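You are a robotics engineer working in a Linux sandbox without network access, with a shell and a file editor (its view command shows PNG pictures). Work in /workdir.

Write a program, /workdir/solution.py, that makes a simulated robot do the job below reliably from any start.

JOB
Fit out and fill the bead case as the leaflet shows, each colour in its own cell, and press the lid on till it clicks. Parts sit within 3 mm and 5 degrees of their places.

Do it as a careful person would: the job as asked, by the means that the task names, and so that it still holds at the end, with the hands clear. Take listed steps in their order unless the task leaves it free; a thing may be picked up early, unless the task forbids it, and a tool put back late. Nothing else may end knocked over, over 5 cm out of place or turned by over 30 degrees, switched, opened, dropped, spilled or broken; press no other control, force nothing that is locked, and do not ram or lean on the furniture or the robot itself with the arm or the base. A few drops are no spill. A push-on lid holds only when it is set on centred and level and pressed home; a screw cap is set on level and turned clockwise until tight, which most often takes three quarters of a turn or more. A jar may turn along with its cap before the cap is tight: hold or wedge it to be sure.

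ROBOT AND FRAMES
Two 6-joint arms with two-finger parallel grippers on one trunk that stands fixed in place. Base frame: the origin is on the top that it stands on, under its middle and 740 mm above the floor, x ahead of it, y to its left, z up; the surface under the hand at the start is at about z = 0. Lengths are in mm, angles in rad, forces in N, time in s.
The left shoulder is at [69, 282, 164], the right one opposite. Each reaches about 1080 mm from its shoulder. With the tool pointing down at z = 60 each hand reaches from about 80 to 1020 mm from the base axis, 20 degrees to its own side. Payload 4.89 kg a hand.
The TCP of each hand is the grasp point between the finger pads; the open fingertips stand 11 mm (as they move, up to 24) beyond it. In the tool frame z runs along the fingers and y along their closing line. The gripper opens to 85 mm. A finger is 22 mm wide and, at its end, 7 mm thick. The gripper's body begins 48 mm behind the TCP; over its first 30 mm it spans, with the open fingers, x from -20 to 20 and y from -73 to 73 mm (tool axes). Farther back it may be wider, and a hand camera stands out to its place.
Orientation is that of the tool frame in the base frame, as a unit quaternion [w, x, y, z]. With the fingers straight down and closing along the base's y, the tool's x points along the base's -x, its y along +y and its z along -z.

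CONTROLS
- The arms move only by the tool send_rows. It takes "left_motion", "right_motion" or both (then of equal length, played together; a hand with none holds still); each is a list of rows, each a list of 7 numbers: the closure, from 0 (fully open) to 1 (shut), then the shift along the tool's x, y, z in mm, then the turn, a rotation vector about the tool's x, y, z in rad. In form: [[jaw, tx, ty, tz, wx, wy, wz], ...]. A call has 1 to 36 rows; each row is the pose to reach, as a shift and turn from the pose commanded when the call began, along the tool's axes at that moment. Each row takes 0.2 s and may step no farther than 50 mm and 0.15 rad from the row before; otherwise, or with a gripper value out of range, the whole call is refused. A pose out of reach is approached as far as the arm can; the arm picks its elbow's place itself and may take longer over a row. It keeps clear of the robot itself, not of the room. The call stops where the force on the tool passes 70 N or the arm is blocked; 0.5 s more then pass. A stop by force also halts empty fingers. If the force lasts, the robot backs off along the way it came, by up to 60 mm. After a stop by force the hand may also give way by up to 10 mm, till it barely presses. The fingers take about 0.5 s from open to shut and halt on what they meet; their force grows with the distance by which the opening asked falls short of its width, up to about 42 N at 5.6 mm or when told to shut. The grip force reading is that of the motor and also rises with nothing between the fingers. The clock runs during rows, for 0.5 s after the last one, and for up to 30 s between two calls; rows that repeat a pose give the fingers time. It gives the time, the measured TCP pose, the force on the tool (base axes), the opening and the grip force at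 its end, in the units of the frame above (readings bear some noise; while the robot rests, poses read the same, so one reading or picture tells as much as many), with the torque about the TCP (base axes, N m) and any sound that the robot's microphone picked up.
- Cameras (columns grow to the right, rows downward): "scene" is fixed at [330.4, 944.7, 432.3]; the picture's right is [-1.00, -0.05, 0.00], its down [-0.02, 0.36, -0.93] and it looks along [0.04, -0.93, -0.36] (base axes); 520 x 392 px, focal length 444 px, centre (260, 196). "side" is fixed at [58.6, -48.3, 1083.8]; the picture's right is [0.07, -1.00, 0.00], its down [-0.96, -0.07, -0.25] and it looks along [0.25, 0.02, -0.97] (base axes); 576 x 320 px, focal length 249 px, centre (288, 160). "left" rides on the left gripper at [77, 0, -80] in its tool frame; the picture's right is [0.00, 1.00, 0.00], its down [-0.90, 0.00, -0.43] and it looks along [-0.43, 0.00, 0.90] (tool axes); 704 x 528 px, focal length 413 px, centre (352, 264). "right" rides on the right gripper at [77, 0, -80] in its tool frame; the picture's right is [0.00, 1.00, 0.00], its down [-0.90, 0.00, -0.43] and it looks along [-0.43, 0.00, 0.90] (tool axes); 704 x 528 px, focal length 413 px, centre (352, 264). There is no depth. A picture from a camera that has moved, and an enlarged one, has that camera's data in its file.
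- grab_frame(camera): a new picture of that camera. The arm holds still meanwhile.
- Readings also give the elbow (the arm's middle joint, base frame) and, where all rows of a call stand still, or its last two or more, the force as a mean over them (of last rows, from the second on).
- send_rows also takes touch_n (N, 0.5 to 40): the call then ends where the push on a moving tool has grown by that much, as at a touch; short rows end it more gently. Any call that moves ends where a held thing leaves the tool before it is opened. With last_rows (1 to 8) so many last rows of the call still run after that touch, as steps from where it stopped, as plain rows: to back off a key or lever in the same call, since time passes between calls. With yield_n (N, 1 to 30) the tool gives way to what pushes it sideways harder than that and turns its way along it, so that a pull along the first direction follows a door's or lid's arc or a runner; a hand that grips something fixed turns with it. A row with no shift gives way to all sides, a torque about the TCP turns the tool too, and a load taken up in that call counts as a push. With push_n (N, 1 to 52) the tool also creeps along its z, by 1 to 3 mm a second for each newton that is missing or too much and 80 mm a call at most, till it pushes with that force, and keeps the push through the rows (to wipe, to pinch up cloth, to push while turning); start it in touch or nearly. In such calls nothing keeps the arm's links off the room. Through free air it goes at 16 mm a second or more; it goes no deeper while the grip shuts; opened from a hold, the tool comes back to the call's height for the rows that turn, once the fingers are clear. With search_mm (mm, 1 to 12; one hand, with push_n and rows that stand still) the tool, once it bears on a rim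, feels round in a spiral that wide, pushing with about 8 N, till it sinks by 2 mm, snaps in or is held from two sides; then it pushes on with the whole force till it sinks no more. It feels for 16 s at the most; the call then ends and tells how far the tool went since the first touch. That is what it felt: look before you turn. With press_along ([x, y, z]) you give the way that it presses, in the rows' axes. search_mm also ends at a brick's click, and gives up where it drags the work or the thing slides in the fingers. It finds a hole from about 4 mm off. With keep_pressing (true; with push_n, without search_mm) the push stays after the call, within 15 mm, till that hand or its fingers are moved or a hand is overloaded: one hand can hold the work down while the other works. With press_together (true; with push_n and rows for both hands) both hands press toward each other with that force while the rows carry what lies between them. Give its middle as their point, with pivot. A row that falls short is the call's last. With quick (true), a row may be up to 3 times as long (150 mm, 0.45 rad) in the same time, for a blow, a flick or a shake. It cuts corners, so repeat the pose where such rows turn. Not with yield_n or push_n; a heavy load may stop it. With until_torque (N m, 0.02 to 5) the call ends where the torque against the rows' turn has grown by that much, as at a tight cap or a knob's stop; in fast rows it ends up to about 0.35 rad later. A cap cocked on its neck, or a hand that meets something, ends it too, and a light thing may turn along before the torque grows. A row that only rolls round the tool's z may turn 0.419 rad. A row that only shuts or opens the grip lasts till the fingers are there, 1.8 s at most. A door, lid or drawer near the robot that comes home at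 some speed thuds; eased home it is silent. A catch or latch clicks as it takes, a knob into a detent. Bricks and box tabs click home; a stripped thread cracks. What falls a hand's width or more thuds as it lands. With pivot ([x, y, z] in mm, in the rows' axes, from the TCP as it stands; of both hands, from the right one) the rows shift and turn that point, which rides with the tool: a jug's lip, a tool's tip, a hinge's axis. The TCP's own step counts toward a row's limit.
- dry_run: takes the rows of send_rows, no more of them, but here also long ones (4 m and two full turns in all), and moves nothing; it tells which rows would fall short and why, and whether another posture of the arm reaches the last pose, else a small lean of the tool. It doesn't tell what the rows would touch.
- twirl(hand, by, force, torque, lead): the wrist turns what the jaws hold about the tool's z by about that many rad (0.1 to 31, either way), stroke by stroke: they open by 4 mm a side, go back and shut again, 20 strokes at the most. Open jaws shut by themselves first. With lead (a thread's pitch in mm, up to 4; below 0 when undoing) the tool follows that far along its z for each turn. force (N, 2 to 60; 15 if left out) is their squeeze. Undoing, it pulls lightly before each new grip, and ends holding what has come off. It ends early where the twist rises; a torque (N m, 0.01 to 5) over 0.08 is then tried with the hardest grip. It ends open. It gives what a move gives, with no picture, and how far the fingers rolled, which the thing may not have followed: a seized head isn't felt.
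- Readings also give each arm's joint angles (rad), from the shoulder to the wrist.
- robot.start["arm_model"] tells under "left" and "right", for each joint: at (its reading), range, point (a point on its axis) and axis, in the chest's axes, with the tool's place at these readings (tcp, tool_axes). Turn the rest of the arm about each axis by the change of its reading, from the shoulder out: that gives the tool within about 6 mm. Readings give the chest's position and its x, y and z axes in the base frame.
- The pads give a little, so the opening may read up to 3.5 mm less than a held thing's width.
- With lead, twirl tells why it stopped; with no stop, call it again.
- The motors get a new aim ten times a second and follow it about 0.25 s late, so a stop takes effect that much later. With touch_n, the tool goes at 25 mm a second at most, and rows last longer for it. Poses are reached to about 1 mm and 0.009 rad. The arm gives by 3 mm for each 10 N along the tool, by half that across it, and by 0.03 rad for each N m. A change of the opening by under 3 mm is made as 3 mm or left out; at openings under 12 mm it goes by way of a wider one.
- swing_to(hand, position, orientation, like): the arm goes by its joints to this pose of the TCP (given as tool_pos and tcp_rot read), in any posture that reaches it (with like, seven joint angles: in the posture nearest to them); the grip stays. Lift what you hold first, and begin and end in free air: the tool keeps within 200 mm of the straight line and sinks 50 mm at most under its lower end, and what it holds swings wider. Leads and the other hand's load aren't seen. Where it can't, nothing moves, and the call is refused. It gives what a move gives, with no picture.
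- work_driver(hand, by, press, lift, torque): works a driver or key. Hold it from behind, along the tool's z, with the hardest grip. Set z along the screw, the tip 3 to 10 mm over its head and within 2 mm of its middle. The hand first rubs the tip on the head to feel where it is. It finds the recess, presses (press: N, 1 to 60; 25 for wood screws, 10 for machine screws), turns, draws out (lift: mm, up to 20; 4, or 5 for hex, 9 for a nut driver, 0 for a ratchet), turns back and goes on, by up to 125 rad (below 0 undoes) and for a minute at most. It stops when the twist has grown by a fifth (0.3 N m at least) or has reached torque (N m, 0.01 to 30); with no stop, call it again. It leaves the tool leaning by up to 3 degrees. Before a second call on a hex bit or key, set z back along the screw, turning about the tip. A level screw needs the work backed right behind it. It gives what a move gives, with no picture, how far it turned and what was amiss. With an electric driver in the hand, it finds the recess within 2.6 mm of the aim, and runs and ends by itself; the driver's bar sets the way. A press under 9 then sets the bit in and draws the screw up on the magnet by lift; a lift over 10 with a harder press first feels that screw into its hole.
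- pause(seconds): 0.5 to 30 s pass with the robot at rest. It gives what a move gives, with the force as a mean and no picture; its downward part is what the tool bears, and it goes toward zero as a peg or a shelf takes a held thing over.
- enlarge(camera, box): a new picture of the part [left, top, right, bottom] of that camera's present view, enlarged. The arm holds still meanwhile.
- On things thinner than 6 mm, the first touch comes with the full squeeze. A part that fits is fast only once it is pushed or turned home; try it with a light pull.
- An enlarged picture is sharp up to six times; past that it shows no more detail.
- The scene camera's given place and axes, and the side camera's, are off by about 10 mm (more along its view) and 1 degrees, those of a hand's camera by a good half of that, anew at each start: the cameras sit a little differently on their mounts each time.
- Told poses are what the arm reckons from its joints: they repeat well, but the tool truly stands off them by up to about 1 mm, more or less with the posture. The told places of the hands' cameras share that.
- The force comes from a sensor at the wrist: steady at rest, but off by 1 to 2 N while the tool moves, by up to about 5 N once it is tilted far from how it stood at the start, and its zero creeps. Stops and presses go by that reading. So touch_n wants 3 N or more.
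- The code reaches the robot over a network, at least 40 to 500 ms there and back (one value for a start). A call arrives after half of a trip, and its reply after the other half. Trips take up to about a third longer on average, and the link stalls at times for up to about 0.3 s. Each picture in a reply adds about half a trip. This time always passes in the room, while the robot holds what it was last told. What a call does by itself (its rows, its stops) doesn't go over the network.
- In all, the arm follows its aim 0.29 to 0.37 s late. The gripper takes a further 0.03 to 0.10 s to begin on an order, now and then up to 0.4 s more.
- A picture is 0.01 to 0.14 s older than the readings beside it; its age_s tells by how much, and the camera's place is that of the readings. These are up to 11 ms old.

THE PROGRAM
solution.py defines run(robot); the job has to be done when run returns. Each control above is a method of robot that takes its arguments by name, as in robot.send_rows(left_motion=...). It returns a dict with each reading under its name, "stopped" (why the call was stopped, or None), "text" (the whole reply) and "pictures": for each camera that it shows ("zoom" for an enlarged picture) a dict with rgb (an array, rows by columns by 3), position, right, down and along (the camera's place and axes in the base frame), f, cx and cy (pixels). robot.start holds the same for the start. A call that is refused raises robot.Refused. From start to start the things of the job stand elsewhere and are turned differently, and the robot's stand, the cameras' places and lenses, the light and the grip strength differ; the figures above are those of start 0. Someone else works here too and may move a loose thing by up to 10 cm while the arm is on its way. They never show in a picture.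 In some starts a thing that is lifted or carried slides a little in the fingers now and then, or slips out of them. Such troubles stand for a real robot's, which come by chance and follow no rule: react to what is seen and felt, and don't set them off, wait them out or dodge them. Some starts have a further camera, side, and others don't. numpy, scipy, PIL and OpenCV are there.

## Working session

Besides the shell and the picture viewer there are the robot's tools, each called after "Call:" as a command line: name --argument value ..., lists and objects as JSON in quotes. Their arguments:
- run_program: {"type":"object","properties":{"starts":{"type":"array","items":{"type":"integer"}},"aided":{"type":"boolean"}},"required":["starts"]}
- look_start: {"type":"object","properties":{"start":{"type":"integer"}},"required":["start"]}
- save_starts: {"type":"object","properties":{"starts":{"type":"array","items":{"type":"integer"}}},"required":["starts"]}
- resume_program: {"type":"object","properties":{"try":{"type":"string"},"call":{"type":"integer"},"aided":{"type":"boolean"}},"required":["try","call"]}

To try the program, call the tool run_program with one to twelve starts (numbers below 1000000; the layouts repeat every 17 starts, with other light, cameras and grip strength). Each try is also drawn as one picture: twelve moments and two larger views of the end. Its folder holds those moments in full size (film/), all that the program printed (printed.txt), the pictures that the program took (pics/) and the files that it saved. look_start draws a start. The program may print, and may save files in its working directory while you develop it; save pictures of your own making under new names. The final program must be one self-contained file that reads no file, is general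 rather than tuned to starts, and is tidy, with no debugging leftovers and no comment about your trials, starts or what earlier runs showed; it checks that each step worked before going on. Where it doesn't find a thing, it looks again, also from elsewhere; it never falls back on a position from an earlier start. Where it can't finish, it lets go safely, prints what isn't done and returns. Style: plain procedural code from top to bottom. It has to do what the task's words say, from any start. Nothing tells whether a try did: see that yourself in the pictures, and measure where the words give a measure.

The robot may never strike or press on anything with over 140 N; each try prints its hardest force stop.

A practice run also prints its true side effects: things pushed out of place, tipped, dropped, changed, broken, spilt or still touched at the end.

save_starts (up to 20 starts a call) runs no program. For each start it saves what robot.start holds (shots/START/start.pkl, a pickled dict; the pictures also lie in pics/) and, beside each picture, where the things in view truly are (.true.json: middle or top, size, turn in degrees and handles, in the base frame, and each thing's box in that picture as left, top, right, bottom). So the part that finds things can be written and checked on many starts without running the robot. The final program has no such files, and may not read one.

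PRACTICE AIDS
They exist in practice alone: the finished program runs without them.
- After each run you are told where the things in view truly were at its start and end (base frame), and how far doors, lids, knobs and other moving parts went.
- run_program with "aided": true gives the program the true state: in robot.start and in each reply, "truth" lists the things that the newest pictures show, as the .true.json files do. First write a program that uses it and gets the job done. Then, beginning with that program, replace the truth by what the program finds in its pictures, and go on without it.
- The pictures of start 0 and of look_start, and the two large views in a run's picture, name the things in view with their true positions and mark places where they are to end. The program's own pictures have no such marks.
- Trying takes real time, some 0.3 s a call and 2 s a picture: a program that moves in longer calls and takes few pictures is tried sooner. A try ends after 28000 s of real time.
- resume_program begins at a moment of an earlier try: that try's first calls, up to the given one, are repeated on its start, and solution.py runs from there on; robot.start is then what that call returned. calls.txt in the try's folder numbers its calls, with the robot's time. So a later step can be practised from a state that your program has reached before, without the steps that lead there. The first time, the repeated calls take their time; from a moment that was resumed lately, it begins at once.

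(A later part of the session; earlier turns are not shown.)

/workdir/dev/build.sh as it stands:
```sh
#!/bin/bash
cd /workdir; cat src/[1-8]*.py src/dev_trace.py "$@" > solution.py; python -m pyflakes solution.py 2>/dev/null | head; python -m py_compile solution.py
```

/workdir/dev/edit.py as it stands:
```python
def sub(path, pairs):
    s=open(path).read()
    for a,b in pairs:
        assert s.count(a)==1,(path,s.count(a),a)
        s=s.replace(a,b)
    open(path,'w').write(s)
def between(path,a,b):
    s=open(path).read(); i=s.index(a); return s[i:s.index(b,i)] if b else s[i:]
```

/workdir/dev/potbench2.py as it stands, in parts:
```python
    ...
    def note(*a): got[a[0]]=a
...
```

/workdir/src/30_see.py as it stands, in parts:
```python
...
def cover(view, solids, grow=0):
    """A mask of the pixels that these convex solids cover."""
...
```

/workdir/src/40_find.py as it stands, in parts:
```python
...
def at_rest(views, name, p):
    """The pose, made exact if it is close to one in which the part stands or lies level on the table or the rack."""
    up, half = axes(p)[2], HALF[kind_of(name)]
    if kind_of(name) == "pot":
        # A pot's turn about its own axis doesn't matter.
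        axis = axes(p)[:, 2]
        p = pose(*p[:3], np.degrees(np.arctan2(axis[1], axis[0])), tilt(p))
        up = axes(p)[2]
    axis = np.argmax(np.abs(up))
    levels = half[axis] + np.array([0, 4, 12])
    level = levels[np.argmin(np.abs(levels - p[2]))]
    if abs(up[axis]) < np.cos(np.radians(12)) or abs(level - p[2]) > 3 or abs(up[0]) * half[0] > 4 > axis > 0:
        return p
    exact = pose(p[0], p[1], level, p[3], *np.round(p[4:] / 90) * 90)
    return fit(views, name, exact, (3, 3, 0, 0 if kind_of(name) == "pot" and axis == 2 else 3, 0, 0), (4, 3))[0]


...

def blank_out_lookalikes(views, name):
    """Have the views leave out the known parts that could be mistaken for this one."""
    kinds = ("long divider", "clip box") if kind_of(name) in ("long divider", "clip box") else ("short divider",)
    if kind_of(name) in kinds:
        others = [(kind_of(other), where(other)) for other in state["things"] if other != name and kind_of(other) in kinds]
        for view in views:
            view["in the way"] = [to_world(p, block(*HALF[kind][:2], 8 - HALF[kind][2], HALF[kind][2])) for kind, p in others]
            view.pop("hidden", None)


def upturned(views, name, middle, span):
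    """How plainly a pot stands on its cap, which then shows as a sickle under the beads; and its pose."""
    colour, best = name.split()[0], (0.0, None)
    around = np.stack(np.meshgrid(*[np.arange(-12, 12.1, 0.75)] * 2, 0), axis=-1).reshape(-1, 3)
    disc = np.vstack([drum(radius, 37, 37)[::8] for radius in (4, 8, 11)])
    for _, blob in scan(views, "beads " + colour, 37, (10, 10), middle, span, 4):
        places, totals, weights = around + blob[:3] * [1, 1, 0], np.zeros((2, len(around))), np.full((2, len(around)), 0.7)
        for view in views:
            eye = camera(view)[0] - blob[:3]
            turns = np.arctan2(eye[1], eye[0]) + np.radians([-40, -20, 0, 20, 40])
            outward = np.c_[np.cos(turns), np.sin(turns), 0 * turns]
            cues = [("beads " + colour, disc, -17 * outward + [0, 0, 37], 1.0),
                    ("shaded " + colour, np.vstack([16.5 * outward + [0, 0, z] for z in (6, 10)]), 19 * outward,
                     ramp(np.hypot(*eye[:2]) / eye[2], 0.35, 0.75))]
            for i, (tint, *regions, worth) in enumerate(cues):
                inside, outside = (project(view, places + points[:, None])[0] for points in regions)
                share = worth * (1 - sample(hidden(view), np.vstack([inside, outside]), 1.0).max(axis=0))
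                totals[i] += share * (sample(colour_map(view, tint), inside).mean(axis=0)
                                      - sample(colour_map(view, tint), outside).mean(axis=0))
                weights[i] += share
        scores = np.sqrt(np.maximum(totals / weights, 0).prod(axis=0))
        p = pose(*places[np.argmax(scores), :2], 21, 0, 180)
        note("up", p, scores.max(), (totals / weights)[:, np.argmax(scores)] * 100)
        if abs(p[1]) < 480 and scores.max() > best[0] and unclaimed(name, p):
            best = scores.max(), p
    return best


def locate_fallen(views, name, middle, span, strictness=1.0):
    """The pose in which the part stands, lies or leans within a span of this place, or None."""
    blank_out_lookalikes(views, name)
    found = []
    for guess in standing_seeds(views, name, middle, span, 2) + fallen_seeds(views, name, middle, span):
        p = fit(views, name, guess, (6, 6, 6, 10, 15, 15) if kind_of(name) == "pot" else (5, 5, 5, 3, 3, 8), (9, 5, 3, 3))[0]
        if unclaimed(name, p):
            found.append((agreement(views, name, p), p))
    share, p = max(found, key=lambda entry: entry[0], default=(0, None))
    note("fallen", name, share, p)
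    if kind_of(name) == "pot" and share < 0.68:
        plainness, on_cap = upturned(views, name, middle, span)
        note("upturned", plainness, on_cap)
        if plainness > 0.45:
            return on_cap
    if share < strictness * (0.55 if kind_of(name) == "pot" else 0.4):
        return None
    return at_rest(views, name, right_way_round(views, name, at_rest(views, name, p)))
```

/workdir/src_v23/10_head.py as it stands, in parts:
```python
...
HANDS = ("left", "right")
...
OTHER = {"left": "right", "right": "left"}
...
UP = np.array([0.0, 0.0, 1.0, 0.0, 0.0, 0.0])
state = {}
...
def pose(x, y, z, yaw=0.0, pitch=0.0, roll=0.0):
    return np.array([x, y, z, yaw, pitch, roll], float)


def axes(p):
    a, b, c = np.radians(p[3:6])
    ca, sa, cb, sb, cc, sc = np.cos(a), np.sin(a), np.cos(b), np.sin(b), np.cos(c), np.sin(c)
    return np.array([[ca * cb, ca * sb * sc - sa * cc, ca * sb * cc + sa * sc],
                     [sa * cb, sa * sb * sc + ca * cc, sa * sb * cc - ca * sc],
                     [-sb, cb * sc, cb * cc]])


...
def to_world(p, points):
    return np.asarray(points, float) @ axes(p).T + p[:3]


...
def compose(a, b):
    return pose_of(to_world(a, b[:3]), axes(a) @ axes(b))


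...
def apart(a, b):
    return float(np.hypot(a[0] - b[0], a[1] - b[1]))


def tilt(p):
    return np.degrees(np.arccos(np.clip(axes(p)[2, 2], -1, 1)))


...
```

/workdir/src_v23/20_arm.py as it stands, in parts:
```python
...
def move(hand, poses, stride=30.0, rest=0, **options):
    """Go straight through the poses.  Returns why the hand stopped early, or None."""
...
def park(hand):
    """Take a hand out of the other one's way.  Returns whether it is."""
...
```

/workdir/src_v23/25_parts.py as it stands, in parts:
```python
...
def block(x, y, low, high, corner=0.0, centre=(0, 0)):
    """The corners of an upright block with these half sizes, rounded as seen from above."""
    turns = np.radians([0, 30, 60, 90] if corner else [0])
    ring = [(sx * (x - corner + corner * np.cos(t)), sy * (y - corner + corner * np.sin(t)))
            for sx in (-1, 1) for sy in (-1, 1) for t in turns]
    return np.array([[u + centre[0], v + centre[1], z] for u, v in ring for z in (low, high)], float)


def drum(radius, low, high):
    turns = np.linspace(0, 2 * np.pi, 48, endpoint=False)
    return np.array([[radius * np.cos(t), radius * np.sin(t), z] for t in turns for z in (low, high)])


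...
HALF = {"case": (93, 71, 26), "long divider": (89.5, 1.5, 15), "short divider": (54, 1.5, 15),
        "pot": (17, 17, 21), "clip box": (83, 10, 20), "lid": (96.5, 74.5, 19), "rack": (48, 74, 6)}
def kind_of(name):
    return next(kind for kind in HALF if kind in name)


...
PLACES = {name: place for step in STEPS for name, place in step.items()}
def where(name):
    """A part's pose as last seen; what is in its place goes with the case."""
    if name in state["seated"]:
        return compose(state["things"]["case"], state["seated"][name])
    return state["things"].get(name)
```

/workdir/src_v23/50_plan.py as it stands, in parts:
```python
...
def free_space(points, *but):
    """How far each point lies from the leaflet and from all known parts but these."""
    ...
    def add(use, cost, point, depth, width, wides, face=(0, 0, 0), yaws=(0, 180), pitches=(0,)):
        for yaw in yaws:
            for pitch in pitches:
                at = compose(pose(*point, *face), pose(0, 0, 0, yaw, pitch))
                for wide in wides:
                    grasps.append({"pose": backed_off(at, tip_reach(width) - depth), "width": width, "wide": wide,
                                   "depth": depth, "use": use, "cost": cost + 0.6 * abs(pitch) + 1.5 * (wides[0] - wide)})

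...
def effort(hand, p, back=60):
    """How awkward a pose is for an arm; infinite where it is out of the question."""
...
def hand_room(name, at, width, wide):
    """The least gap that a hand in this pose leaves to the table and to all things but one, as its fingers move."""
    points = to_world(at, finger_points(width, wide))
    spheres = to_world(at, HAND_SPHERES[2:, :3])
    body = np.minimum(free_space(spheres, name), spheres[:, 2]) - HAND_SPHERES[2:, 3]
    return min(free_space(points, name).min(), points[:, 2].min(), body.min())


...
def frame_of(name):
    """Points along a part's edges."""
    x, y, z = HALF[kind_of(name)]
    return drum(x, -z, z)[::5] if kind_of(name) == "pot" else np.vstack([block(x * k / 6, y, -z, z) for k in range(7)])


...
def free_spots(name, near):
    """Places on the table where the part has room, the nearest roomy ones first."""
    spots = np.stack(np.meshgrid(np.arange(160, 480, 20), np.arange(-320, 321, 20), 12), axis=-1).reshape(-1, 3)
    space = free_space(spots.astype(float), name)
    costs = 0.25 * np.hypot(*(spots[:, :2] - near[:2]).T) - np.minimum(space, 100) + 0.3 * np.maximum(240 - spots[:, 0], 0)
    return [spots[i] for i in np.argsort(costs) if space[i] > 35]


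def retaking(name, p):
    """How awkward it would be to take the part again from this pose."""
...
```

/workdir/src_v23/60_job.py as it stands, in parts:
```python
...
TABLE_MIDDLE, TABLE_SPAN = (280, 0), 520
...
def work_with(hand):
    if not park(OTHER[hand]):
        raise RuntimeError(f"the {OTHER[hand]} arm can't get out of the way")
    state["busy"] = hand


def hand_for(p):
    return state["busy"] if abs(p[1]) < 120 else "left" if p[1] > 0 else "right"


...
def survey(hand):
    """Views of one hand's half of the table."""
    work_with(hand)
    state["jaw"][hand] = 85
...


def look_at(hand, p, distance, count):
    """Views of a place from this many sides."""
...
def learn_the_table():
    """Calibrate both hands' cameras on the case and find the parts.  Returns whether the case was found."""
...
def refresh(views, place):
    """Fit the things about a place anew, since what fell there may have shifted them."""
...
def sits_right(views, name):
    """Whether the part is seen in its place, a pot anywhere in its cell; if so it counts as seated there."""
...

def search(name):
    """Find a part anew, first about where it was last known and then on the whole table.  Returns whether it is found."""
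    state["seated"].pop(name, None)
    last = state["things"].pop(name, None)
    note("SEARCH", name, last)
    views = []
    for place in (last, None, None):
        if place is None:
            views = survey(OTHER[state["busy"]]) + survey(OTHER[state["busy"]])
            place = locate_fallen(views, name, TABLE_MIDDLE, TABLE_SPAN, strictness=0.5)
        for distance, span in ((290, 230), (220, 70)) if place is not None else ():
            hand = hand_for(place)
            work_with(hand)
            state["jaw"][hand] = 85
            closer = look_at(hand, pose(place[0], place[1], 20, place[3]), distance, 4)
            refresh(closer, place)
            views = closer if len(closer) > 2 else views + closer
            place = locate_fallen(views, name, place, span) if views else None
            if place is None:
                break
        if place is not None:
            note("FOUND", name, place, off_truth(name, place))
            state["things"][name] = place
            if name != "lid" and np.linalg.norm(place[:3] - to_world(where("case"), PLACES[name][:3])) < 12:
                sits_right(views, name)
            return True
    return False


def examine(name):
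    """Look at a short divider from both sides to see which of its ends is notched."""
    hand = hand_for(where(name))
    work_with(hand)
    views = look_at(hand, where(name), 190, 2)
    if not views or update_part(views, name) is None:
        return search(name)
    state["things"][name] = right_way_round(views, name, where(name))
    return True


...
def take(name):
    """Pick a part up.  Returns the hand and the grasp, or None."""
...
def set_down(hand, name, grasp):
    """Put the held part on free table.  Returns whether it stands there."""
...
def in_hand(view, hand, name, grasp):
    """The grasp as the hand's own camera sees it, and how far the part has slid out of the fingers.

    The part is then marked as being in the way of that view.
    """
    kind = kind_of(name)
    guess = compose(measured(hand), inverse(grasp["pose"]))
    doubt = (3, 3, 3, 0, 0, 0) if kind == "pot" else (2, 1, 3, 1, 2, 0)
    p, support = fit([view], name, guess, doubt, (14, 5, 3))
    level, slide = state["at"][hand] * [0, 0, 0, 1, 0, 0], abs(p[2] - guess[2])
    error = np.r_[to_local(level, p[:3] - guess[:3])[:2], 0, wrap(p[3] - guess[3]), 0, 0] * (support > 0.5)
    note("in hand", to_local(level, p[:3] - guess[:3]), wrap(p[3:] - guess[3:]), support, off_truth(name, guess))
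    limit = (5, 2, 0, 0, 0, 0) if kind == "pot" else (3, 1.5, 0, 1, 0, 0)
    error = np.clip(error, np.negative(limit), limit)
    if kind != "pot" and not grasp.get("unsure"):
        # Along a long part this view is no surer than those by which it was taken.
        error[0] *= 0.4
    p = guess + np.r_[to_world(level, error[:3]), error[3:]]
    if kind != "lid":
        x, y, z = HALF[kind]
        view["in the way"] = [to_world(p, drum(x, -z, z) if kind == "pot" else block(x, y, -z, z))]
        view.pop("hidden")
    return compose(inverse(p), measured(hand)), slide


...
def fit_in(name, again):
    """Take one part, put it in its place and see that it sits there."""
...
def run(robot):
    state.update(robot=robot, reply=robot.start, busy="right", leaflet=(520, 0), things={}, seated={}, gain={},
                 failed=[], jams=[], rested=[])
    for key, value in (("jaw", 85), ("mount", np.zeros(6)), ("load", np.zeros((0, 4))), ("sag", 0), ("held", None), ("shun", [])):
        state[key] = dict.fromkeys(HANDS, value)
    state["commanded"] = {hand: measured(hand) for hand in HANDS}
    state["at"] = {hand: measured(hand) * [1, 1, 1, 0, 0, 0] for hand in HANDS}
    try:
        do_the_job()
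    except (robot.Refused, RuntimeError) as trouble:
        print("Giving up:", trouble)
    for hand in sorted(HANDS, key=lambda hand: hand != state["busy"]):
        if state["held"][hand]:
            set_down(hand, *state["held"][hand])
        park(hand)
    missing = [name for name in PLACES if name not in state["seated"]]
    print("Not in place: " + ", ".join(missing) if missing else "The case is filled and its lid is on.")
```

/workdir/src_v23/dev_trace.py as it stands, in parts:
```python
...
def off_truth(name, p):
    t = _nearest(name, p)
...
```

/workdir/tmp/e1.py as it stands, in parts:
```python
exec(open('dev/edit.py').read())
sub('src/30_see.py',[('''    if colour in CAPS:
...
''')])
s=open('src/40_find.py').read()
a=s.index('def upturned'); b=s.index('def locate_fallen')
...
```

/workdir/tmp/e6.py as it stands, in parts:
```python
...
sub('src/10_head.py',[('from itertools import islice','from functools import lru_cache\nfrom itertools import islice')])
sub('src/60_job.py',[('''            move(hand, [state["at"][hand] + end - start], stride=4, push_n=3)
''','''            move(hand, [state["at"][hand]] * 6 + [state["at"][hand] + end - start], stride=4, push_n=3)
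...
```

```bash
cd /workdir; cat > tmp/e2.py <<'E'
exec(open('dev/edit.py').read())
sub('src/40_find.py',[
('''        note("up", p, scores.max(), (totals / weights)[:, np.argmax(scores)] * 100)
''',''),
('''    if kind_of(name) == "pot" and share < 0.68:
        plainness, on_cap = upturned(views, name, middle, span)
        note("upturned", plainness, on_cap)
        if plainness > 0.45:
''','''    if kind_of(name) == "pot":
        plainness, on_cap = upturned(views, name, middle, span)
        note("upturned", plainness, on_cap)
        if plainness > max(share - 0.05, 0.3):
'''),
(between('src/40_find.py','def blank_out_lookalikes','def upturned'),'''def blank_out(views, solids):
    """Have the views leave out what these convex solids cover."""
    for view in views:
        view["in the way"] += solids
        view.pop("hidden", None)


def lookalikes(name):
    """Solids about the known parts that could be mistaken for this one."""
    kinds = ("long divider", "clip box") if kind_of(name) in ("long divider", "clip box") else ("short divider",)
    others = [(HALF[kind_of(other)], where(other)) for other in state["things"] if other != name and kind_of(other) in kinds]
    return [to_world(p, block(x, y, 8 - z, z)) for (x, y, z), p in others if kind_of(name) in kinds]


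'''),
('    blank_out_lookalikes(views, name)\n','    blank_out(views, lookalikes(name))\n'),
])
sub('src/60_job.py',[
(between('src/60_job.py','def search(name):','def examine'),'''def look_closer(name, place, views):
    """Look for a part about a place, twice over and ever closer.  Returns whether it is found."""
    for distance, span in ((290, 230), (220, 70)):
        hand = hand_for(place)
        work_with(hand)
        state["jaw"][hand] = 85
        closer = look_at(hand, pose(place[0], place[1], 20, place[3]), distance, 4)
        refresh(closer, place)
        views = closer if len(closer) > 2 else views + closer
        place = locate_fallen(views, name, place, span) if views else None
        if place is None:
            return False
    note("FOUND", name, place, off_truth(name, place))
    state["things"][name] = place
    if name != "lid" and np.linalg.norm(place[:3] - to_world(where("case"), PLACES[name][:3])) < 12:
        sits_right(views, name)
    return True


def search(name):
    """Find a part anew, first about where it was last known and then on the whole table.  Returns whether it is found."""
    state["seated"].pop(name, None)
    last = state["things"].pop(name, None)
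    note("SEARCH", name, last)
    if last is not None and look_closer(name, last, []):
        return True
    views = survey(OTHER[state["busy"]]) + survey(OTHER[state["busy"]])
    for _ in range(3):
        place = locate_fallen(views, name, TABLE_MIDDLE, TABLE_SPAN, strictness=0.5)
        if place is None:
            break
        if look_closer(name, place, views):
            return True
        x, y, z = np.add(HALF[kind_of(name)], 8)
        blank_out(views, [to_world(place, block(x, y, -z, z))])
    return False


'''),
('''        view["in the way"] = [to_world(p, drum(x, -z, z) if kind == "pot" else block(x, y, -z, z))]
        view.pop("hidden")
''','''        blank_out([view], [to_world(p, drum(x, -z, z) if kind == "pot" else block(x, y, -z, z))])
'''),
('''    missing = [name for name in PLACES if name not in state["seated"]]
''','''    missing = [name for name, place in PLACES.items() if name not in state["seated"] or apart(state["seated"][name], place) > 3.5]
'''),
])
E
python tmp/e2.py; cat > src/lab_invert.py <<'E'

# ---- invert lab: stands pots on their caps first
_grasps_of, _resting = grasps_of, resting_options
LABI = {"on": False}
def grasps_of(name):
    g = _grasps_of(name)
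    if not LABI["on"]: return g
    if tilt(where(name)) < 45: return [x for x in g if x["use"] == "set down" and abs(x["pose"][4]) == 50 and x["depth"] == 13]
    return [dict(x, pose=compose(pose(0, 0, 0, 0, 180), x["pose"])) for x in g if x["cost"] >= 130 and x["width"] == 33 and abs(x["pose"][4] + 50) < 1]
def resting_options(hand, name, grasp):
    if not LABI["on"]:
        yield from _resting(hand, name, grasp); return
    now = state["at"][hand]; frame = frame_of(name)
    for pitch in (180, 90, -90):
        rest = compose(pose(0, 0, 0, 0, pitch), pose(0, 0, 0, -grasp["pose"][3])); options = []
        height = -to_world(rest, frame)[:, 2].min()
        for spot in free_spots(name, now)[:30]:
            for yaw in range(-180, 180, 30):
                p = compose(pose(spot[0], spot[1], height, yaw), rest); at = compose(p, grasp["pose"]); c = effort(hand, at)
                if c < np.inf: options.append((c + (0 if pitch == 180 else retaking(name, compose(p, pose(0, 0, 0, 0, 180)))) - min(free_space(to_world(p, frame), name).min(), 70), p))
        yield from [p for _, p in sorted(options, key=lambda o: o[0])[:30] if hand_room(name, compose(p, grasp["pose"]), 33, 43) > -1][:5]
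def do_the_job():
    for hand in HANDS: move(hand, [state["at"][hand] * [1, 1, 0, 1, 1, 1] + UP * 345])
    for hand in HANDS: park(hand)
    learn_the_table()
    import random; rng = random.Random(int(abs(where("case")[0]) * 1000))
    for name in [c + " pot" for c in ("orange", "yellow", rng.choice(["purple", "red", "teal", "blue"]))]:
        LABI["on"] = True
        for _ in range(3):
            if name not in state["things"] or tilt(where(name)) > 170: break
            held = take(name)
            if not held: break
            set_down(held[0], name, held[1]); search(name)
        LABI["on"] = False
        note("RESULT inverted", name, where(name)); print(name, None if where(name) is None else round(tilt(where(name))), end=" ")
        if name in state["things"] and tilt(where(name)) > 170: state["things"].pop(name)
        for attempt in range(3):
            if name not in state["seated"]: fit_in(name, attempt > 0)
        note("RESULT", name, name in state["seated"]); print(name in state["seated"], end="; ")
    state["seated"].update({n: PLACES[n] for n in PLACES if n not in state["seated"]})
E
dev/build.sh src/lab_invert.py; cat dev/ev.sh dev/brief.sh
```

```text
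#!/bin/bash
# dev/ev.sh run [from-pattern] [count]
f=/workdir/runs/$1/trace.txt; n=1; [ -n "$2" ] && n=$(grep -n -- "$2" $f | head -1 | cut -d: -f1)
sed -n "$n,\$p" $f | grep -a "^==\|SITS\|JAM\|DRY\|^grasp\|LOST\|SEARCH\|FOUND\|^fallen\|MEET\|RESULT\|passed its\|Trace\|^MISS\|^SWUNG\|^DRAG\|^REST\|^CASE\|^DROP\|^RSS\|^in hand.*XX" | sed 's/divider/d/; s/, 0\.0/, 0/g; s/, -0\.0/, 0/g' | cut -c1-${W:-135} | head -${3:-80}
#!/bin/bash
for r in "$@"; do echo -n "$r "; W=130 /workdir/dev/ev.sh $r "" 900 | grep -v "^fallen\|^FOUND\|^RESULT\|^SITS\|^RSS\|^SWUNG\|^LOST" | sed 's/put in.*/P/; s/set down.*/S/; s/hand over.*/H/; s/^SEARCH.*/?/' | awk '{printf "%s ", ($1=="==")? "|"$2 $4":" : ($1=="grasp")? $NF : substr($1,1,4)}' | cut -c1-1100; echo; done
```

```bash
cd /workdir; python - <<'E'
exec(open('dev/edit.py').read())
sub('src/lab_invert.py',[('compose(pose(0, 0, 0, 0, 180), x["pose"])) for x in g if x["cost"] >= 130 and x["width"] == 33 and abs(x["pose"][4] + 50) < 1]','compose(pose(0, 0, 0, 0, 0, 180), x["pose"])) for x in g if x["cost"] >= 130 and x["width"] == 33 and x["depth"] == 7 and axes(x["pose"])[2, 2] > 0.55]')])
E
dev/build.sh src/lab_invert.py
```

```text
(no output)
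```

Call:
run_program --starts '[70,71,72,73]' --aided true

```text
start 70: the program ran to its end; ended at 2179 s after 1198 calls; force stops 0; side effects: none; picture: runs/027_start70/film.png
truly, at the start (base frame, mm): bead case middle [302.0, 44.0, 26.0], turned -86.0 degrees; long divider middle [405.0, 282.0, 19.0], turned -93.0 degrees; long divider middle [372.0, 284.0, 19.0], turned -93.0 degrees; short divider middle [273.0, 288.0, 19.0], turned -93.0 degrees; short divider middle [306.0, 287.0, 19.0], turned -93.0 degrees; short divider middle [339.0, 285.0, 19.0], turned -93.0 degrees; bead pot middle [66.0, -209.0, 21.0], turned 81.0 degrees; bead pot middle [418.0, -19.0, 21.0], turned 86.0 degrees; bead pot middle [150.0, 315.0, 21.0], turned -163.0 degrees; bead pot middle [82.0, -270.0, 21.0], turned -3.0 degrees; bead pot middle [182.0, 102.0, 21.0], turned 113.0 degrees; bead pot middle [52.0, 164.0, 21.0], turned 68.0 degrees; bead pot middle [100.0, -36.0, 21.0], turned 113.0 degrees; bead pot middle [118.0, 100.0, 21.0], turned 153.0 degrees; clip box middle [174.0, 195.0, 20.0], turned -176.0 degrees; case lid middle [337.0, -186.0, 19.0], turned -98.0 degrees
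truly, at the end (base frame, mm): bead case middle [300.0, 54.0, 26.0], turned -74.0 degrees; long divider middle [405.0, 282.0, 19.0], turned -93.0 degrees; long divider middle [372.0, 284.0, 19.0], turned -93.0 degrees; short divider middle [273.0, 288.0, 19.0], turned -93.0 degrees; short divider middle [306.0, 287.0, 19.0], turned -93.0 degrees; short divider middle [339.0, 285.0, 19.0], turned -93.0 degrees; bead pot middle [66.0, -209.0, 21.0], turned 81.0 degrees; bead pot middle [334.0, 86.0, 25.0], turned 10.0 degrees; bead pot middle [347.0, 44.0, 25.0], turned 103.0 degrees; bead pot middle [82.0, -270.0, 21.0], turned -3.0 degrees; bead pot middle [182.0, 102.0, 21.0], turned 113.0 degrees; bead pot middle [52.0, 164.0, 21.0], turned 68.0 degrees; bead pot middle [299.0, 29.0, 25.0], turned 176.0 degrees; bead pot middle [118.0, 100.0, 21.0], turned 153.0 degrees; clip box middle [174.0, 195.0, 20.0], turned -176.0 degrees; case lid middle [337.0, -186.0, 19.0], turned -98.0 degrees
orange pot 180 True; yellow pot 180 True; purple pot 180 True; The case is filled and its lid is on.

start 71: the program ran to its end; ended at 1707 s after 950 calls; force stops 0; side effects: none; picture: runs/027_start71/film.png
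truly, at the start (base frame, mm): bead case middle [347.0, -24.0, 26.0], turned 83.0 degrees; long divider middle [439.0, 236.0, 19.0], turned -114.0 degrees; long divider middle [409.0, 250.0, 19.0], turned -114.0 degrees; short divider middle [319.0, 290.0, 19.0], turned -114.0 degrees; short divider middle [349.0, 277.0, 19.0], turned -114.0 degrees; short divider middle [379.0, 263.0, 19.0], turned -114.0 degrees; bead pot middle [470.0, -123.0, 21.0], turned 92.0 degrees; bead pot middle [131.0, 47.0, 21.0], turned 26.0 degrees; bead pot middle [147.0, 303.0, 21.0], turned 97.0 degrees; bead pot middle [473.0, -11.0, 21.0], turned 91.0 degrees; bead pot middle [136.0, 135.0, 21.0], turned -152.0 degrees; bead pot middle [216.0, -308.0, 21.0], turned 152.0 degrees; bead pot middle [204.0, 28.0, 21.0], turned 81.0 degrees; bead pot middle [208.0, 279.0, 21.0], turned 2.0 degrees; clip box middle [150.0, -95.0, 20.0], turned 75.0 degrees; case lid middle [388.0, -324.0, 19.0], turned -90.0 degrees
truly, at the end (base frame, mm): bead case middle [347.0, -24.0, 26.0], turned 83.0 degrees; long divider middle [439.0, 236.0, 19.0], turned -114.0 degrees; long divider middle [409.0, 250.0, 19.0], turned -114.0 degrees; short divider middle [319.0, 290.0, 19.0], turned -114.0 degrees; short divider middle [349.0, 277.0, 19.0], turned -114.0 degrees; short divider middle [379.0, 263.0, 19.0], turned -114.0 degrees; bead pot middle [470.0, -123.0, 21.0], turned 92.0 degrees; bead pot middle [302.0, -42.0, 25.0], turned 27.0 degrees; bead pot middle [308.0, 3.0, 25.0], turned -86.0 degrees; bead pot middle [473.0, -11.0, 21.0], turned 91.0 degrees; bead pot middle [346.0, -92.0, 25.0], turned 108.0 degrees; bead pot middle [216.0, -308.0, 21.0], turned 152.0 degrees; bead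 pot middle [204.0, 28.0, 21.0], turned 81.0 degrees; bead pot middle [208.0, 279.0, 21.0], turned 2.0 degrees; clip box middle [150.0, -95.0, 20.0], turned 75.0 degrees; case lid middle [388.0, -324.0, 19.0], turned -90.0 degrees
orange pot 180 True; yellow pot 180 True; teal pot 180 True; The case is filled and its lid is on.

start 72: the program ran to its end; ended at 1290 s after 775 calls; force stops 0; side effects: none; picture: runs/027_start72/film.png
truly, at the start (base frame, mm): bead case middle [333.0, 83.0, 26.0], turned -90.0 degrees; long divider middle [464.0, 296.0, 19.0], turned -93.0 degrees; long divider middle [431.0, 297.0, 19.0], turned -93.0 degrees; short divider middle [332.0, 302.0, 19.0], turned -93.0 degrees; short divider middle [365.0, 301.0, 19.0], turned -93.0 degrees; short divider middle [398.0, 299.0, 19.0], turned -93.0 degrees; bead pot middle [137.0, -170.0, 21.0], turned 153.0 degrees; bead pot middle [175.0, -6.0, 21.0], turned 62.0 degrees; bead pot middle [213.0, 344.0, 21.0], turned 119.0 degrees; bead pot middle [104.0, -83.0, 21.0], turned -30.0 degrees; bead pot middle [200.0, 193.0, 21.0], turned 140.0 degrees; bead pot middle [227.0, -146.0, 21.0], turned -106.0 degrees; bead pot middle [454.0, 128.0, 21.0], turned 114.0 degrees; bead pot middle [490.0, 443.0, 21.0], turned 132.0 degrees; clip box middle [109.0, 119.0, 20.0], turned 90.0 degrees; case lid middle [408.0, -131.0, 19.0], turned -91.0 degrees
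truly, at the end (base frame, mm): bead case middle [322.0, 135.0, 26.0], turned -90.0 degrees; long divider middle [464.0, 296.0, 19.0], turned -93.0 degrees; long divider middle [431.0, 297.0, 19.0], turned -93.0 degrees; short divider middle [332.0, 302.0, 19.0], turned -93.0 degrees; short divider middle [365.0, 301.0, 19.0], turned -93.0 degrees; short divider middle [398.0, 299.0, 19.0], turned -93.0 degrees; bead pot middle [366.0, 203.0, 25.0], turned -166.0 degrees; bead pot middle [365.0, 157.0, 25.0], turned 56.0 degrees; bead pot middle [365.0, 112.0, 25.0], turned 56.0 degrees; bead pot middle [104.0, -83.0, 21.0], turned -30.0 degrees; bead pot middle [200.0, 193.0, 21.0], turned 140.0 degrees; bead pot middle [227.0, -146.0, 21.0], turned -106.0 degrees; bead pot middle [454.0, 128.0, 21.0], turned 114.0 degrees; bead pot middle [490.0, 443.0, 21.0], turned 132.0 degrees; clip box middle [109.0, 119.0, 20.0], turned 90.0 degrees; case lid middle [408.0, -131.0, 19.0], turned -91.0 degrees
orange pot 90 True; yellow pot 180 True; red pot 180 True; The case is filled and its lid is on.

start 73: the program ran to its end; ended at 1917 s after 1091 calls; force stops 0; side effects: none; picture: runs/027_start73/film.png
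truly, at the start (base frame, mm): bead case middle [271.0, 49.0, 26.0], turned -88.0 degrees; long divider middle [397.0, 315.0, 19.0], turned -92.0 degrees; long divider middle [364.0, 316.0, 19.0], turned -92.0 degrees; short divider middle [265.0, 319.0, 19.0], turned -92.0 degrees; short divider middle [298.0, 318.0, 19.0], turned -92.0 degrees; short divider middle [331.0, 317.0, 19.0], turned -92.0 degrees; bead pot middle [78.0, -157.0, 21.0], turned -91.0 degrees; bead pot middle [336.0, -92.0, 21.0], turned -5.0 degrees; bead pot middle [150.0, 240.0, 21.0], turned 93.0 degrees; bead pot middle [143.0, -70.0, 21.0], turned 109.0 degrees; bead pot middle [67.0, 280.0, 21.0], turned 88.0 degrees; bead pot middle [269.0, -171.0, 21.0], turned -56.0 degrees; bead pot middle [398.0, 116.0, 21.0], turned -112.0 degrees; bead pot middle [473.0, 388.0, 21.0], turned 148.0 degrees; clip box middle [135.0, 60.0, 20.0], turned 112.0 degrees; case lid middle [302.0, -319.0, 19.0], turned 177.0 degrees
truly, at the end (base frame, mm): bead case middle [271.0, 49.0, 26.0], turned -88.0 degrees; long divider middle [397.0, 315.0, 19.0], turned -92.0 degrees; long divider middle [364.0, 316.0, 19.0], turned -92.0 degrees; short divider middle [265.0, 319.0, 19.0], turned -92.0 degrees; short divider middle [298.0, 318.0, 19.0], turned -92.0 degrees; short divider middle [331.0, 317.0, 19.0], turned -92.0 degrees; bead pot middle [78.0, -157.0, 21.0], turned -91.0 degrees; bead pot middle [313.0, 73.0, 25.0], turned -99.0 degrees; bead pot middle [315.0, 29.0, 25.0], turned 163.0 degrees; bead pot middle [143.0, -70.0, 21.0], turned 109.0 degrees; bead pot middle [67.0, 280.0, 21.0], turned 88.0 degrees; bead pot middle [263.0, 72.0, 25.0], turned 39.0 degrees; bead pot middle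 [398.0, 116.0, 21.0], turned -112.0 degrees; bead pot middle [473.0, 388.0, 21.0], turned 148.0 degrees; clip box middle [135.0, 60.0, 20.0], turned 112.0 degrees; case lid middle [302.0, -319.0, 19.0], turned 177.0 degrees
orange pot 180 True; yellow pot 180 True; blue pot 180 True; The case is filled and its lid is on.
```

```bash
cd /workdir; dev/brief.sh 027_start70 027_start71 027_start72 027_start73; for r in 70 72; do grep -a -n "^case\|^CASE" runs/027_start$r/trace.txt | awk -F'[][,]' '{ if ($0 ~ /CASE/ || ($2*$2+$3*$3>9)) print }' | head; done; grep -a "^upturned\|^fallen\|^FOUND" runs/027_start7*/trace.txt | grep -a -B2 "tilt 180" | cut -d: -f2- | cut -c1-130 | awk '/^fallen/{f=$2" "$4} /^upturned/{u=$2} /^FOUND/{print f,u,substr($0,index($0,"| true"))}'
```

```text
027_start70 S ? S REST ? S REST ? S ? S REST ? |orange: ? S ? S REST ? S REST ? S REST P S REST ? S REST ? |yellow: ? S REST ? S REST P S REST ? S REST ? |purple: ? S REST ? S REST P 

027_start71 S REST ? S REST ? |orange: ? S REST ? S REST P S REST ? S REST ? |yellow: ? S REST ? S ? S REST P S REST ? S REST ? |teal: ? S REST ? S REST P 

027_start72 S REST ? |orange: S REST P CASE S REST ? S REST ? |yellow: ? S REST ? S REST P S REST ? S REST ? |red: ? S REST ? S REST P 

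027_start73 S REST ? S REST ? |orange: ? S REST ? S REST P S REST ? S REST ? |yellow: ? S REST ? S ? S REST ? S REST ? S REST P S REST ? S REST ? |blue: ? S REST ? S REST P 

188:case [-3.1, 9.5, 0.0, 12.1, 0.0, 0.0] 0.75
179:CASE [334.3, 83.6, 26.0, -90.5, -0.0, 0.0] [323.2, 135.7, 26.0, -90.4, -0.0, 0.0]
orange 0.33 0.75 | true [0.1, 0.8, 0.0] yaw 64.0 tilt 180
orange 0.33 0.75 | true [0.4, 0.5, 0.0] yaw 64.0 tilt 180
orange 0.48 0.67 | true [0.1, 0.2, 0.0] yaw 64.0 tilt 180
yellow 0.42 0.59 | true [0.2, 1.8, 0.0] yaw 74.0 tilt 180
yellow 0.39 0.6 | true [0.7, 1.4, 0.0] yaw 74.0 tilt 180
teal 0.3 0.61 | true [1.0, 1.8, 0.0] yaw 4.0 tilt 180
teal 0.36 0.6 | true [1.0, 1.0, 0.0] yaw 4.0 tilt 180
red 0.33 0.68 | true [-1.5, 1.0, 0.0] yaw -35.0 tilt 180
red 0.32 0.68 | true [-1.8, 1.0, 0.0] yaw -35.0 tilt 180
orange 0.36 0.72 | true [0.4, 1.5, 0.0] yaw 44.0 tilt 180
orange 0.39 0.73 | true [0.3, 1.4, 0.0] yaw 44.0 tilt 180
blue 0.38 0.71 | true [0.1, 1.2, 0.0] yaw -79.0 tilt 180
blue 0.39 0.7 | true [0.4, 0.1, 0.0] yaw -79.0 tilt 180
```

```bash
cd /workdir; sed -n 140,190p runs/027_start70/trace.txt | cut -c1-210; echo ......; sed -n 160,180p runs/027_start72/trace.txt | cut -c1-210; grep -a "^upturned" runs/027_start7*/trace.txt | awk '{print $2}' | sort -n | tr '\n' ' '
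```

```text
    264.5 r [160.0, -185.6, 211.5, 68.4, -15.0, 0.0] err [-0.1, -0.4, 0.5] F [0.6, 0.8, 1.0] op 85.2 0.1
    266.2 r [160.0, -200.0, 211.5, 90.0, -15.0, 0.0] err [-0.7, 0.2, 0.7] F [-0.4, 0.8, 1.0] op 85.2 0.1
  pic 36 look_at>look_closer>search right
part red pot [-0.5, -0.1, 0.0] 0.0 0.99 | true [0.6, 1.2, 0.0] yaw 80.9 tilt 0
part green pot [-0.7, -0.0, 0.0] 0.0 0.96 | true [0.3, 1.2, 0.0] yaw -3.1 tilt 0
part purple pot [-0.3, -0.1, 0.0] 0.0 0.98 | true [-0.1, 1.3, 0.0] yaw -68.6 tilt 0
fallen orange pot 0.2 [341.9, -107.8, 84.4, -131.8, 81.2, -176.3]
upturned 0.03 [87.3, -214.8, 21.0, 0.0, 180.0, 0.0]
    272.9 r [400.0, -480.0, 340.0, 0.0, 0.0, 0.0] err [-0.3, -0.5, 0.3] F [-0.6, 1.3, 0.8] op 85.2 0.0
    274.6 l [400.0, 460.0, 340.0, -0.0, 12.0, 0.0] err [1.4, 0.3, -0.3] F [-0.9, -0.1, 0.3] op 84.8 0.0
  pic 37 look_from>survey>search left
    277.6 l [440.0, 300.0, 340.0, -0.0, 20.0, 0.0] err [1.3, 0.5, -0.9] F [-1.4, -0.5, 0.2] op 84.8 0.0
  pic 38 look_from>survey>search left
    280.9 l [440.0, 80.0, 340.0, -0.0, 20.0, 0.0] err [0.6, 0.3, -0.4] F [-1.5, -0.4, 0.7] op 84.8 0.0
  pic 39 look_from>survey>search left
    283.6 l [300.0, 40.0, 340.0, 0.0, 30.0, 0.0] err [0.7, 0.2, -0.2] F [-1.2, -0.8, 0.3] op 84.8 0.1
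  pic 40 look_from>survey>search left
    286.7 l [330.0, 230.0, 330.0, -0.0, 40.0, 0.0] err [1.3, 0.6, -0.1] F [-2.6, -1.7, 0.5] op 84.8 0.0
  pic 41 look_from>survey>search left
    289.4 l [340.0, 230.0, 190.0, 0.0, 60.0, 0.0] err [0.7, 0.4, -0.7] F [-3.0, -2.0, 0.1] op 84.8 0.0
  pic 42 look_from>survey>search left
    290.9 l [340.0, 230.0, 200.0, 0.0, 60.0, 0.0] err [0.7, 0.5, 0.0] F [-2.8, -1.9, -0.4] op 85.2 0.0
    294.2 l [400.0, 480.0, 340.0, 0.0, 0.0, 0.0] err [1.9, 1.1, -0.8] F [-0.8, 0.2, 0.1] op 84.8 0.1
    296.0 r [400.0, -460.0, 340.0, 0.0, 12.0, 0.0] err [-0.3, -0.5, 0.8] F [-0.7, 0.0, 0.5] op 85.2 0.0
  pic 43 look_from>survey>search right
    298.9 r [440.0, -300.0, 340.0, 0.0, 20.0, 0.0] err [-0.2, -0.2, 0.4] F [-1.1, -0.3, 1.2] op 85.2 0.0
  pic 44 look_from>survey>search right
    302.2 r [440.0, -80.0, 340.0, 0.0, 20.0, 0.0] err [-0.1, 0.3, 0.1] F [-1.5, -0.3, 1.5] op 85.2 0.1
  pic 45 look_from>survey>search right
    305.0 r [300.0, -40.0, 340.0, -0.0, 30.0, 0.0] err [-0.5, -0.2, 0.2] F [-1.8, -0.7, 1.0] op 85.2 0.0
  pic 46 look_from>survey>search right
    308.1 r [330.0, -230.0, 330.0, 0.0, 40.0, 0.0] err [-0.1, 0.0, 0.6] F [-2.5, -0.1, 1.3] op 85.2 0.0
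  pic 47 look_from>survey>search right
    310.8 r [340.0, -230.0, 190.0, -0.0, 60.0, 0.0] err [-1.0, -0.2, 0.0] F [-3.0, -1.8, 1.1] op 85.2 0.1
  pic 48 look_from>survey>search right
fallen orange pot 1.0 [411.1, -36.0, 20.5, 0.1, 4.0, -0.0]
upturned 0.35 [412.7, -20.8, 21.0, 0.0, 180.0, 0.0]
    325.6 r [408.9, -101.7, 210.6, 86.1, -11.7, 0.0] err [-0.1, -0.3, 0.3] F [0.2, 1.0, 0.9] op 85.2 0.1
    326.9 r [412.1, -95.9, 211.5, 90.0, -15.0, 0.0] err [-0.3, 0.1, 0.5] F [0.4, 0.1, 0.9] op 85.2 0.0
  pic 49 look_at>look_closer>search right
    332.8 r [412.1, 9.8, 211.5, -68.4, -15.0, 0.0] err [-0.4, -0.2, 0.7] F [0.5, 0.0, -0.1] op 85.2 0.0
    334.5 r [412.1, 24.2, 211.5, -90.0, -15.0, 0.0] err [-0.6, -0.1, 0.6] F [0.2, -0.3, -0.7] op 85.2 0.0
  pic 50 look_at>look_closer>search right
    338.8 r [352.0, -35.9, 211.5, 0.0, -15.0, 0.0] err [-0.6, -0.0, 0.4] F [1.1, 0.7, -0.3] op 85.2 0.1
  pic 51 look_at>look_closer>search right
    344.8 r [457.7, -35.9, 211.5, 158.4, -15.0, 0.0] err [-0.9, -0.0, 0.5] F [-0.9, -0.1, 1.2] op 85.2 0.1
    346.5 r [472.1, -35.9, 211.5, 180.0, -15.0, 0.0] err [-0.1, 0.4, 0.6] F [-1.3, -0.3, 1.2] op 85.2 0.0
  pic 52 look_at>look_closer>search right
case [-3.1, 9.5, 0.0, 12.1, 0.0, 0.0] 0.75
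part lid [-0.1, 0.1, 0.0] -0.02 0.77 | true [1.0, 0.4, 0.0] yaw 0.5 tilt 0
fallen orange pot 0.98 [409.5, -35.8, 20.6, 2.4, 8.5, 1.7]
......
part orange pot [0.0, -0.3, 0.0] 0.0 1.0 | true [0.6, 1.1, 0.0] yaw 83.0 tilt 0
    249.0 r [341.1, -320.6, 80.7, 30.0, 0.0, 0.0] err [-0.5, 0.2, 0.1] F [-0.1, 0.1, 0.2] op 52.0 0.0
    250.8 r [341.1, -320.6, 56.7, 30.0, 0.0, 0.0] err [-0.4, 0.4, 0.4] F [0.0, 0.7, 1.0] op 52.0 0.1
    252.4 r [341.1, -320.6, 56.7, 30.0, 0.0, 0.0] err [-0.2, 0.4, 0.6] F [-0.7, -0.4, 3.7] op 33.7 27.6
    253.6 r [341.1, -320.6, 68.7, 30.0, 0.0, 0.0] err [-0.5, 0.3, -0.1] F [-0.2, 0.4, -0.2] op 33.7 27.6
    255.2 r [341.1, -320.6, 119.7, 30.0, 0.0, 0.0] err [-0.7, 0.3, -0.1] F [-0.4, 0.4, -0.2] op 33.7 27.9
    259.1 r [367.1, 85.8, 125.6, 89.5, -0.0, -10.0] err [-0.5, 1.0, -0.4] F [-0.5, -0.4, 0.4] op 33.7 27.7
  pic 38 line_up>put_in right
in hand [-0.4, -0.8, -1.5] [0.0, 0.0, 0.0] 1.0 | true [-0.6, 0.7, -0.1] yaw 83.8 tilt 10
case [0.0, 0.0, 0.0, 0.0, 0.0, 0.0] 0.0
    260.7 r [367.1, 85.8, 200.0, 89.5, -0.0, -10.0] err [-0.4, 0.7, -0.4] F [-0.1, 0.0, -0.3] op 33.7 27.5
    265.9 r [400.0, -480.0, 340.0, 0.0, -0.0, 0.0] err [-0.6, 0.8, -0.1] F [-0.3, 0.4, 0.0] op 33.7 28.1
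    270.2 l [252.9, 84.3, 251.8, -0.5, -15.0, 0.0] err [-3.5, 0.1, 2.3] F [1.1, -0.5, 0.6] op 43.2 0.1
  pic 39 look_at>line_up>put_in left
    275.7 l [396.2, 83.0, 251.8, -158.9, -15.0, 0.0] err [-3.3, -0.2, 2.5] F [0.0, -0.3, -0.1] op 43.2 0.0
    277.3 l [415.8, 82.9, 251.8, -180.5, -15.0, 0.0] err [-3.0, -1.2, 2.8] F [0.7, -0.2, -0.2] op 43.2 0.1
  pic 40 look_at>line_up>put_in left
    281.2 l [335.1, 165.0, 251.8, -90.5, -15.0, 0.0] err [-2.9, -0.7, 2.1] F [1.1, -0.9, 0.8] op 43.2 0.0
  pic 41 look_at>line_up>put_in left
CASE [334.3, 83.6, 26.0, -90.5, -0.0, 0.0] [323.2, 135.7, 26.0, -90.4, -0.0, 0.0]
    285.7 l [400.0, 480.0, 340.0, 0.0, 0.0, 0.0] err [-2.1, -0.2, 2.5] F [0.8, -0.6, 0.3] op 43.2 0.0
0.0 0.0 0.0 0.0 0.0 0.03 0.03 0.03 0.21 0.21 0.21 0.22 0.24 0.27 0.29 0.31 0.31 0.31 0.31 0.32 0.32 0.33 0.33 0.34 0.34 0.35 0.35 0.35 0.35 0.36 0.36 0.36 0.36 0.37 0.37 0.37 0.37 0.37 0.39 0.39 0.39 0.39 0.41 0.41 0.41 0.41 0.41 0.41 0.41 0.42 0.42 0.42 0.43 0.43 0.43 0.43 0.44 0.44 0.45 0.46 0.46 0.47 0.47 0.47 0.48 0.48 0.49 0.49 0.5 0.5 0.53 0.53 0.54 0.59 0.6 0.6 0.6 0.61 0.61 0.61 0.61 0.61 0.62 0.63 0.63 0.64 0.65 0.65 0.65 0.65 0.66 0.66 0.66 0.67 0.68 0.68 0.68 0.68 0.68 0.7 0.7 0.71 0.71 0.71 0.72 0.72 0.72 0.73 0.73 0.73 0.73 0.74 0.74 0.75 0.75 0.75 0.75 0.75 0.76 0.77 0.77 0.78 0.79 0.79 0.8 
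```

```bash
cd /workdir; sed -n 72,134p runs/027_start70/trace.txt | cut -c1-230 | grep -v "  pic"
```

```text
found purple pot [100.4, -37.2, 21.0, 1.6, -0.0, 0.0]
found pink pot [117.8, 99.4, 21.0, -0.3, -0.0, 0.0]
found clip box [173.4, 194.2, 20.0, -176.4, -0.0, 0.0]
found lid [337.4, -187.0, 19.0, 81.5, -0.0, 0.0]
    125.4 l [355.1, -3.0, 91.7, -14.4, -50.0, 0.0] err [-0.3, -0.2, 0.4] F [0.5, 2.0, 0.2] op 52.4 0.1
grasp orange pot left set down 52 [410.8, -17.3, 43.5, -14.4, -50.0, 0.0]
    127.0 l [355.1, -3.0, 91.7, -14.4, -50.0, 0.0] err [-0.3, -0.2, 0.3] F [0.6, 1.9, 0.4] op 52.4 0.2
part orange pot [0.0, 0.0, 0.0] 0.0 0.0 | true [-0.3, 0.2, 0.0] yaw 85.4 tilt 0
    129.2 l [332.8, 2.7, 123.0, -14.4, -50.0, 0.0] err [-0.5, 0.0, -0.0] F [0.6, 1.2, 0.1] op 52.4 0.0
SEARCH orange pot [418.3, -19.2, 21.0, 0.6, -0.0, 0.0]
    134.4 l [418.9, -79.3, 211.5, 90.6, -15.0, 0.0] err [-0.3, 0.1, -0.2] F [-0.5, 0.5, 0.2] op 85.2 0.1
    140.3 l [417.8, 26.4, 211.5, -67.8, -15.0, 0.0] err [-0.2, -0.1, 0.3] F [-0.4, -0.9, 0.3] op 85.2 0.1
    142.1 l [417.6, 40.8, 211.5, -89.4, -15.0, 0.0] err [-0.1, 0.2, 0.4] F [-0.2, -0.7, 0.3] op 85.2 0.2
    146.2 l [358.3, -19.9, 211.5, 0.6, -15.0, 0.0] err [0.1, -0.1, 0.5] F [0.1, 0.7, 0.8] op 85.2 0.0
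    151.9 l [463.3, -18.8, 211.5, -156.9, -15.0, 0.0] err [-0.2, 0.4, 0.1] F [-1.2, -0.8, 0.7] op 85.2 0.0
    153.7 l [478.3, -18.6, 211.5, -179.4, -15.0, 0.0] err [0.3, -0.2, -0.2] F [-1.0, -0.2, 0.4] op 85.2 0.0
case [-0.1, -0.1, 0.0, -0.0, 0.0, 0.0] 0.71
fallen orange pot 0.99 [417.8, -19.2, 21.2, 0.6, 2.9, 0.7]
upturned 0.21 [407.9, -5.6, 21.0, 0.0, 180.0, 0.0]
    163.1 l [418.5, 3.3, 151.4, -90.0, -15.0, 0.0] err [-0.1, 0.3, 0.4] F [0.3, -0.7, 0.5] op 85.2 0.0
    169.1 l [418.5, -36.5, 151.4, 68.4, -15.0, 0.0] err [-0.2, 0.1, -0.1] F [0.0, 0.7, 0.6] op 85.2 0.0
    170.7 l [418.5, -41.9, 151.4, 90.0, -15.0, 0.0] err [0.0, -0.1, -0.1] F [-0.1, 0.8, 0.4] op 85.2 0.1
    176.5 l [431.3, -29.1, 151.4, -63.2, -15.0, 0.0] err [-0.3, 0.3, -0.3] F [-0.3, -0.2, 0.4] op 85.2 0.0
    180.8 l [441.1, -19.3, 151.4, -180.0, -15.0, 0.0] err [-0.3, -0.1, -0.1] F [-0.8, -0.7, 0.1] op 85.2 0.1
    186.7 l [401.3, -19.3, 151.4, -21.6, -15.0, 0.0] err [-0.3, 0.2, -0.0] F [0.2, 0.1, 0.4] op 85.2 0.1
    188.4 l [395.9, -19.3, 151.4, -0.0, -15.0, 0.0] err [-0.4, 0.2, 0.3] F [0.7, 0.6, 0.4] op 85.2 0.1
case [0.2, -0.1, 0.0, 0.1, 0.0, 0.0] 0.62
fallen orange pot 1.0 [418.2, -19.4, 21.2, 1.2, 1.6, 0.3]
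upturned 0.21 [434.3, -19.3, 21.0, 0.0, 180.0, 0.0]
FOUND orange pot [418.6, -19.4, 21.0, 180.0, -0.0, 0.0] | true [0.6, -0.4, 0.0] yaw 86.0 tilt 0
    196.5 l [355.6, -2.5, 91.7, -15.0, -50.0, 0.0] err [-0.1, -0.1, 0.3] F [0.5, 1.3, 0.4] op 52.4 0.1
grasp orange pot left set down 52 [411.1, -17.4, 43.5, -15.0, -50.0, 0.0]
    198.1 l [355.6, -2.5, 91.7, -15.0, -50.0, 0.0] err [-0.1, -0.2, 0.2] F [0.6, 1.1, 0.3] op 52.4 0.0
    199.6 l [390.3, -11.9, 61.5, -15.0, -50.0, 0.0] err [0.5, -1.9, 9.1] F [1.3, -2.3, 22.6] op 54.4 4.4
    201.6 l [390.3, -11.9, 61.5, -15.0, -50.0, 0.0] err [1.6, -1.5, 8.3] F [4.7, -7.3, 41.8] op 56.0 8.6
    202.9 l [390.3, -11.9, 61.5, -15.0, -50.0, 0.0] err [-1.8, -2.5, 7.6] F [3.2, -15.6, 58.3] op 58.4 15.7
    204.9 l [393.3, -12.6, 59.0, -15.0, -50.0, 0.0] err [-1.4, 3.9, -14.2] F [2.5, 2.0, 9.9] op 58.0 0.9
    206.2 l [393.3, -12.6, 59.0, -15.0, -50.0, 0.0] err [-1.6, 0.7, -2.1] F [-0.6, 2.3, 3.6] op 56.4 0.2
    207.5 l [393.3, -12.6, 59.0, -15.0, -50.0, 0.0] err [0.4, 0.0, 0.4] F [-1.0, 1.7, 3.5] op 56.0 0.2
    209.3 l [411.1, -17.4, 43.5, -15.0, -50.0, 0.0] err [0.2, -1.1, 2.6] F [0.1, -0.9, 9.0] op 58.4 2.8
    211.2 l [411.1, -17.4, 43.5, -15.0, -50.0, 0.0] err [1.2, -1.2, 3.0] F [0.1, 1.0, 1.8] op 35.2 7.5 stopped in row 1 (left hand): the held thing left the tool; the commanded pose is now the measured one
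    212.5 l [412.3, -18.6, 58.5, -14.6, -50.1, -0.1] err [-0.1, 0.4, -0.5] F [0.8, 0.8, -0.3] op 35.2 7.1
    214.2 l [412.3, -18.6, 106.6, -14.6, -50.1, -0.1] err [0.5, 0.1, -0.3] F [0.6, 1.3, 0.1] op 35.2 6.6
REST orange pot [160.0, -140.0, 17.0, -90.0, -75.0, -90.0] [182.5, -140.0, 24.8, -0.0, 40.0, -0.0]
    220.4 l [182.5, -140.0, 106.6, -0.0, 40.0, -0.0] err [0.2, 0.4, 1.0] F [-1.8, -1.2, 0.5] op 35.2 6.1
    225.1 l [182.5, -140.0, 14.8, -0.0, 40.0, -0.0] err [0.2, 0.6, 9.1] F [-2.2, -0.9, 1.0] op 35.2 6.8 stopped in row 19 (left hand): the force on the tool changed by as much as was asked; the commanded pose now lies on the row's
    227.0 l [182.5, -140.0, 23.8, -0.0, 40.0, -0.0] err [0.3, 0.7, 0.4] F [-2.4, -1.6, 1.8] op 43.2 0.1
    228.7 l [201.8, -140.0, 85.6, -0.0, 40.0, -0.0] err [0.4, 0.6, -0.3] F [-2.5, -1.3, 0.0] op 43.2 0.0
SEARCH orange pot [160.0, -140.0, 16.0, -90.0, -75.0, -90.0]
    230.4 l [201.8, -140.0, 200.0, -0.0, 40.0, -0.0] err [0.3, 0.6, 0.6] F [-2.1, -1.0, -0.1] op 43.2 0.0
    236.3 l [400.0, 480.0, 340.0, 0.0, 0.0, 0.0] err [1.2, 0.6, -0.2] F [-0.9, -0.5, 0.3] op 43.2 0.0
    240.9 r [100.0, -140.0, 211.5, -0.0, -15.0, 0.0] err [-0.8, 0.2, -0.0] F [1.0, 0.7, -0.1] op 85.2 0.0
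    246.9 r [205.6, -140.0, 211.5, 158.4, -15.0, 0.0] err [-0.0, 0.0, 0.3] F [-1.0, 0.3, 1.1] op 85.2 0.0
```

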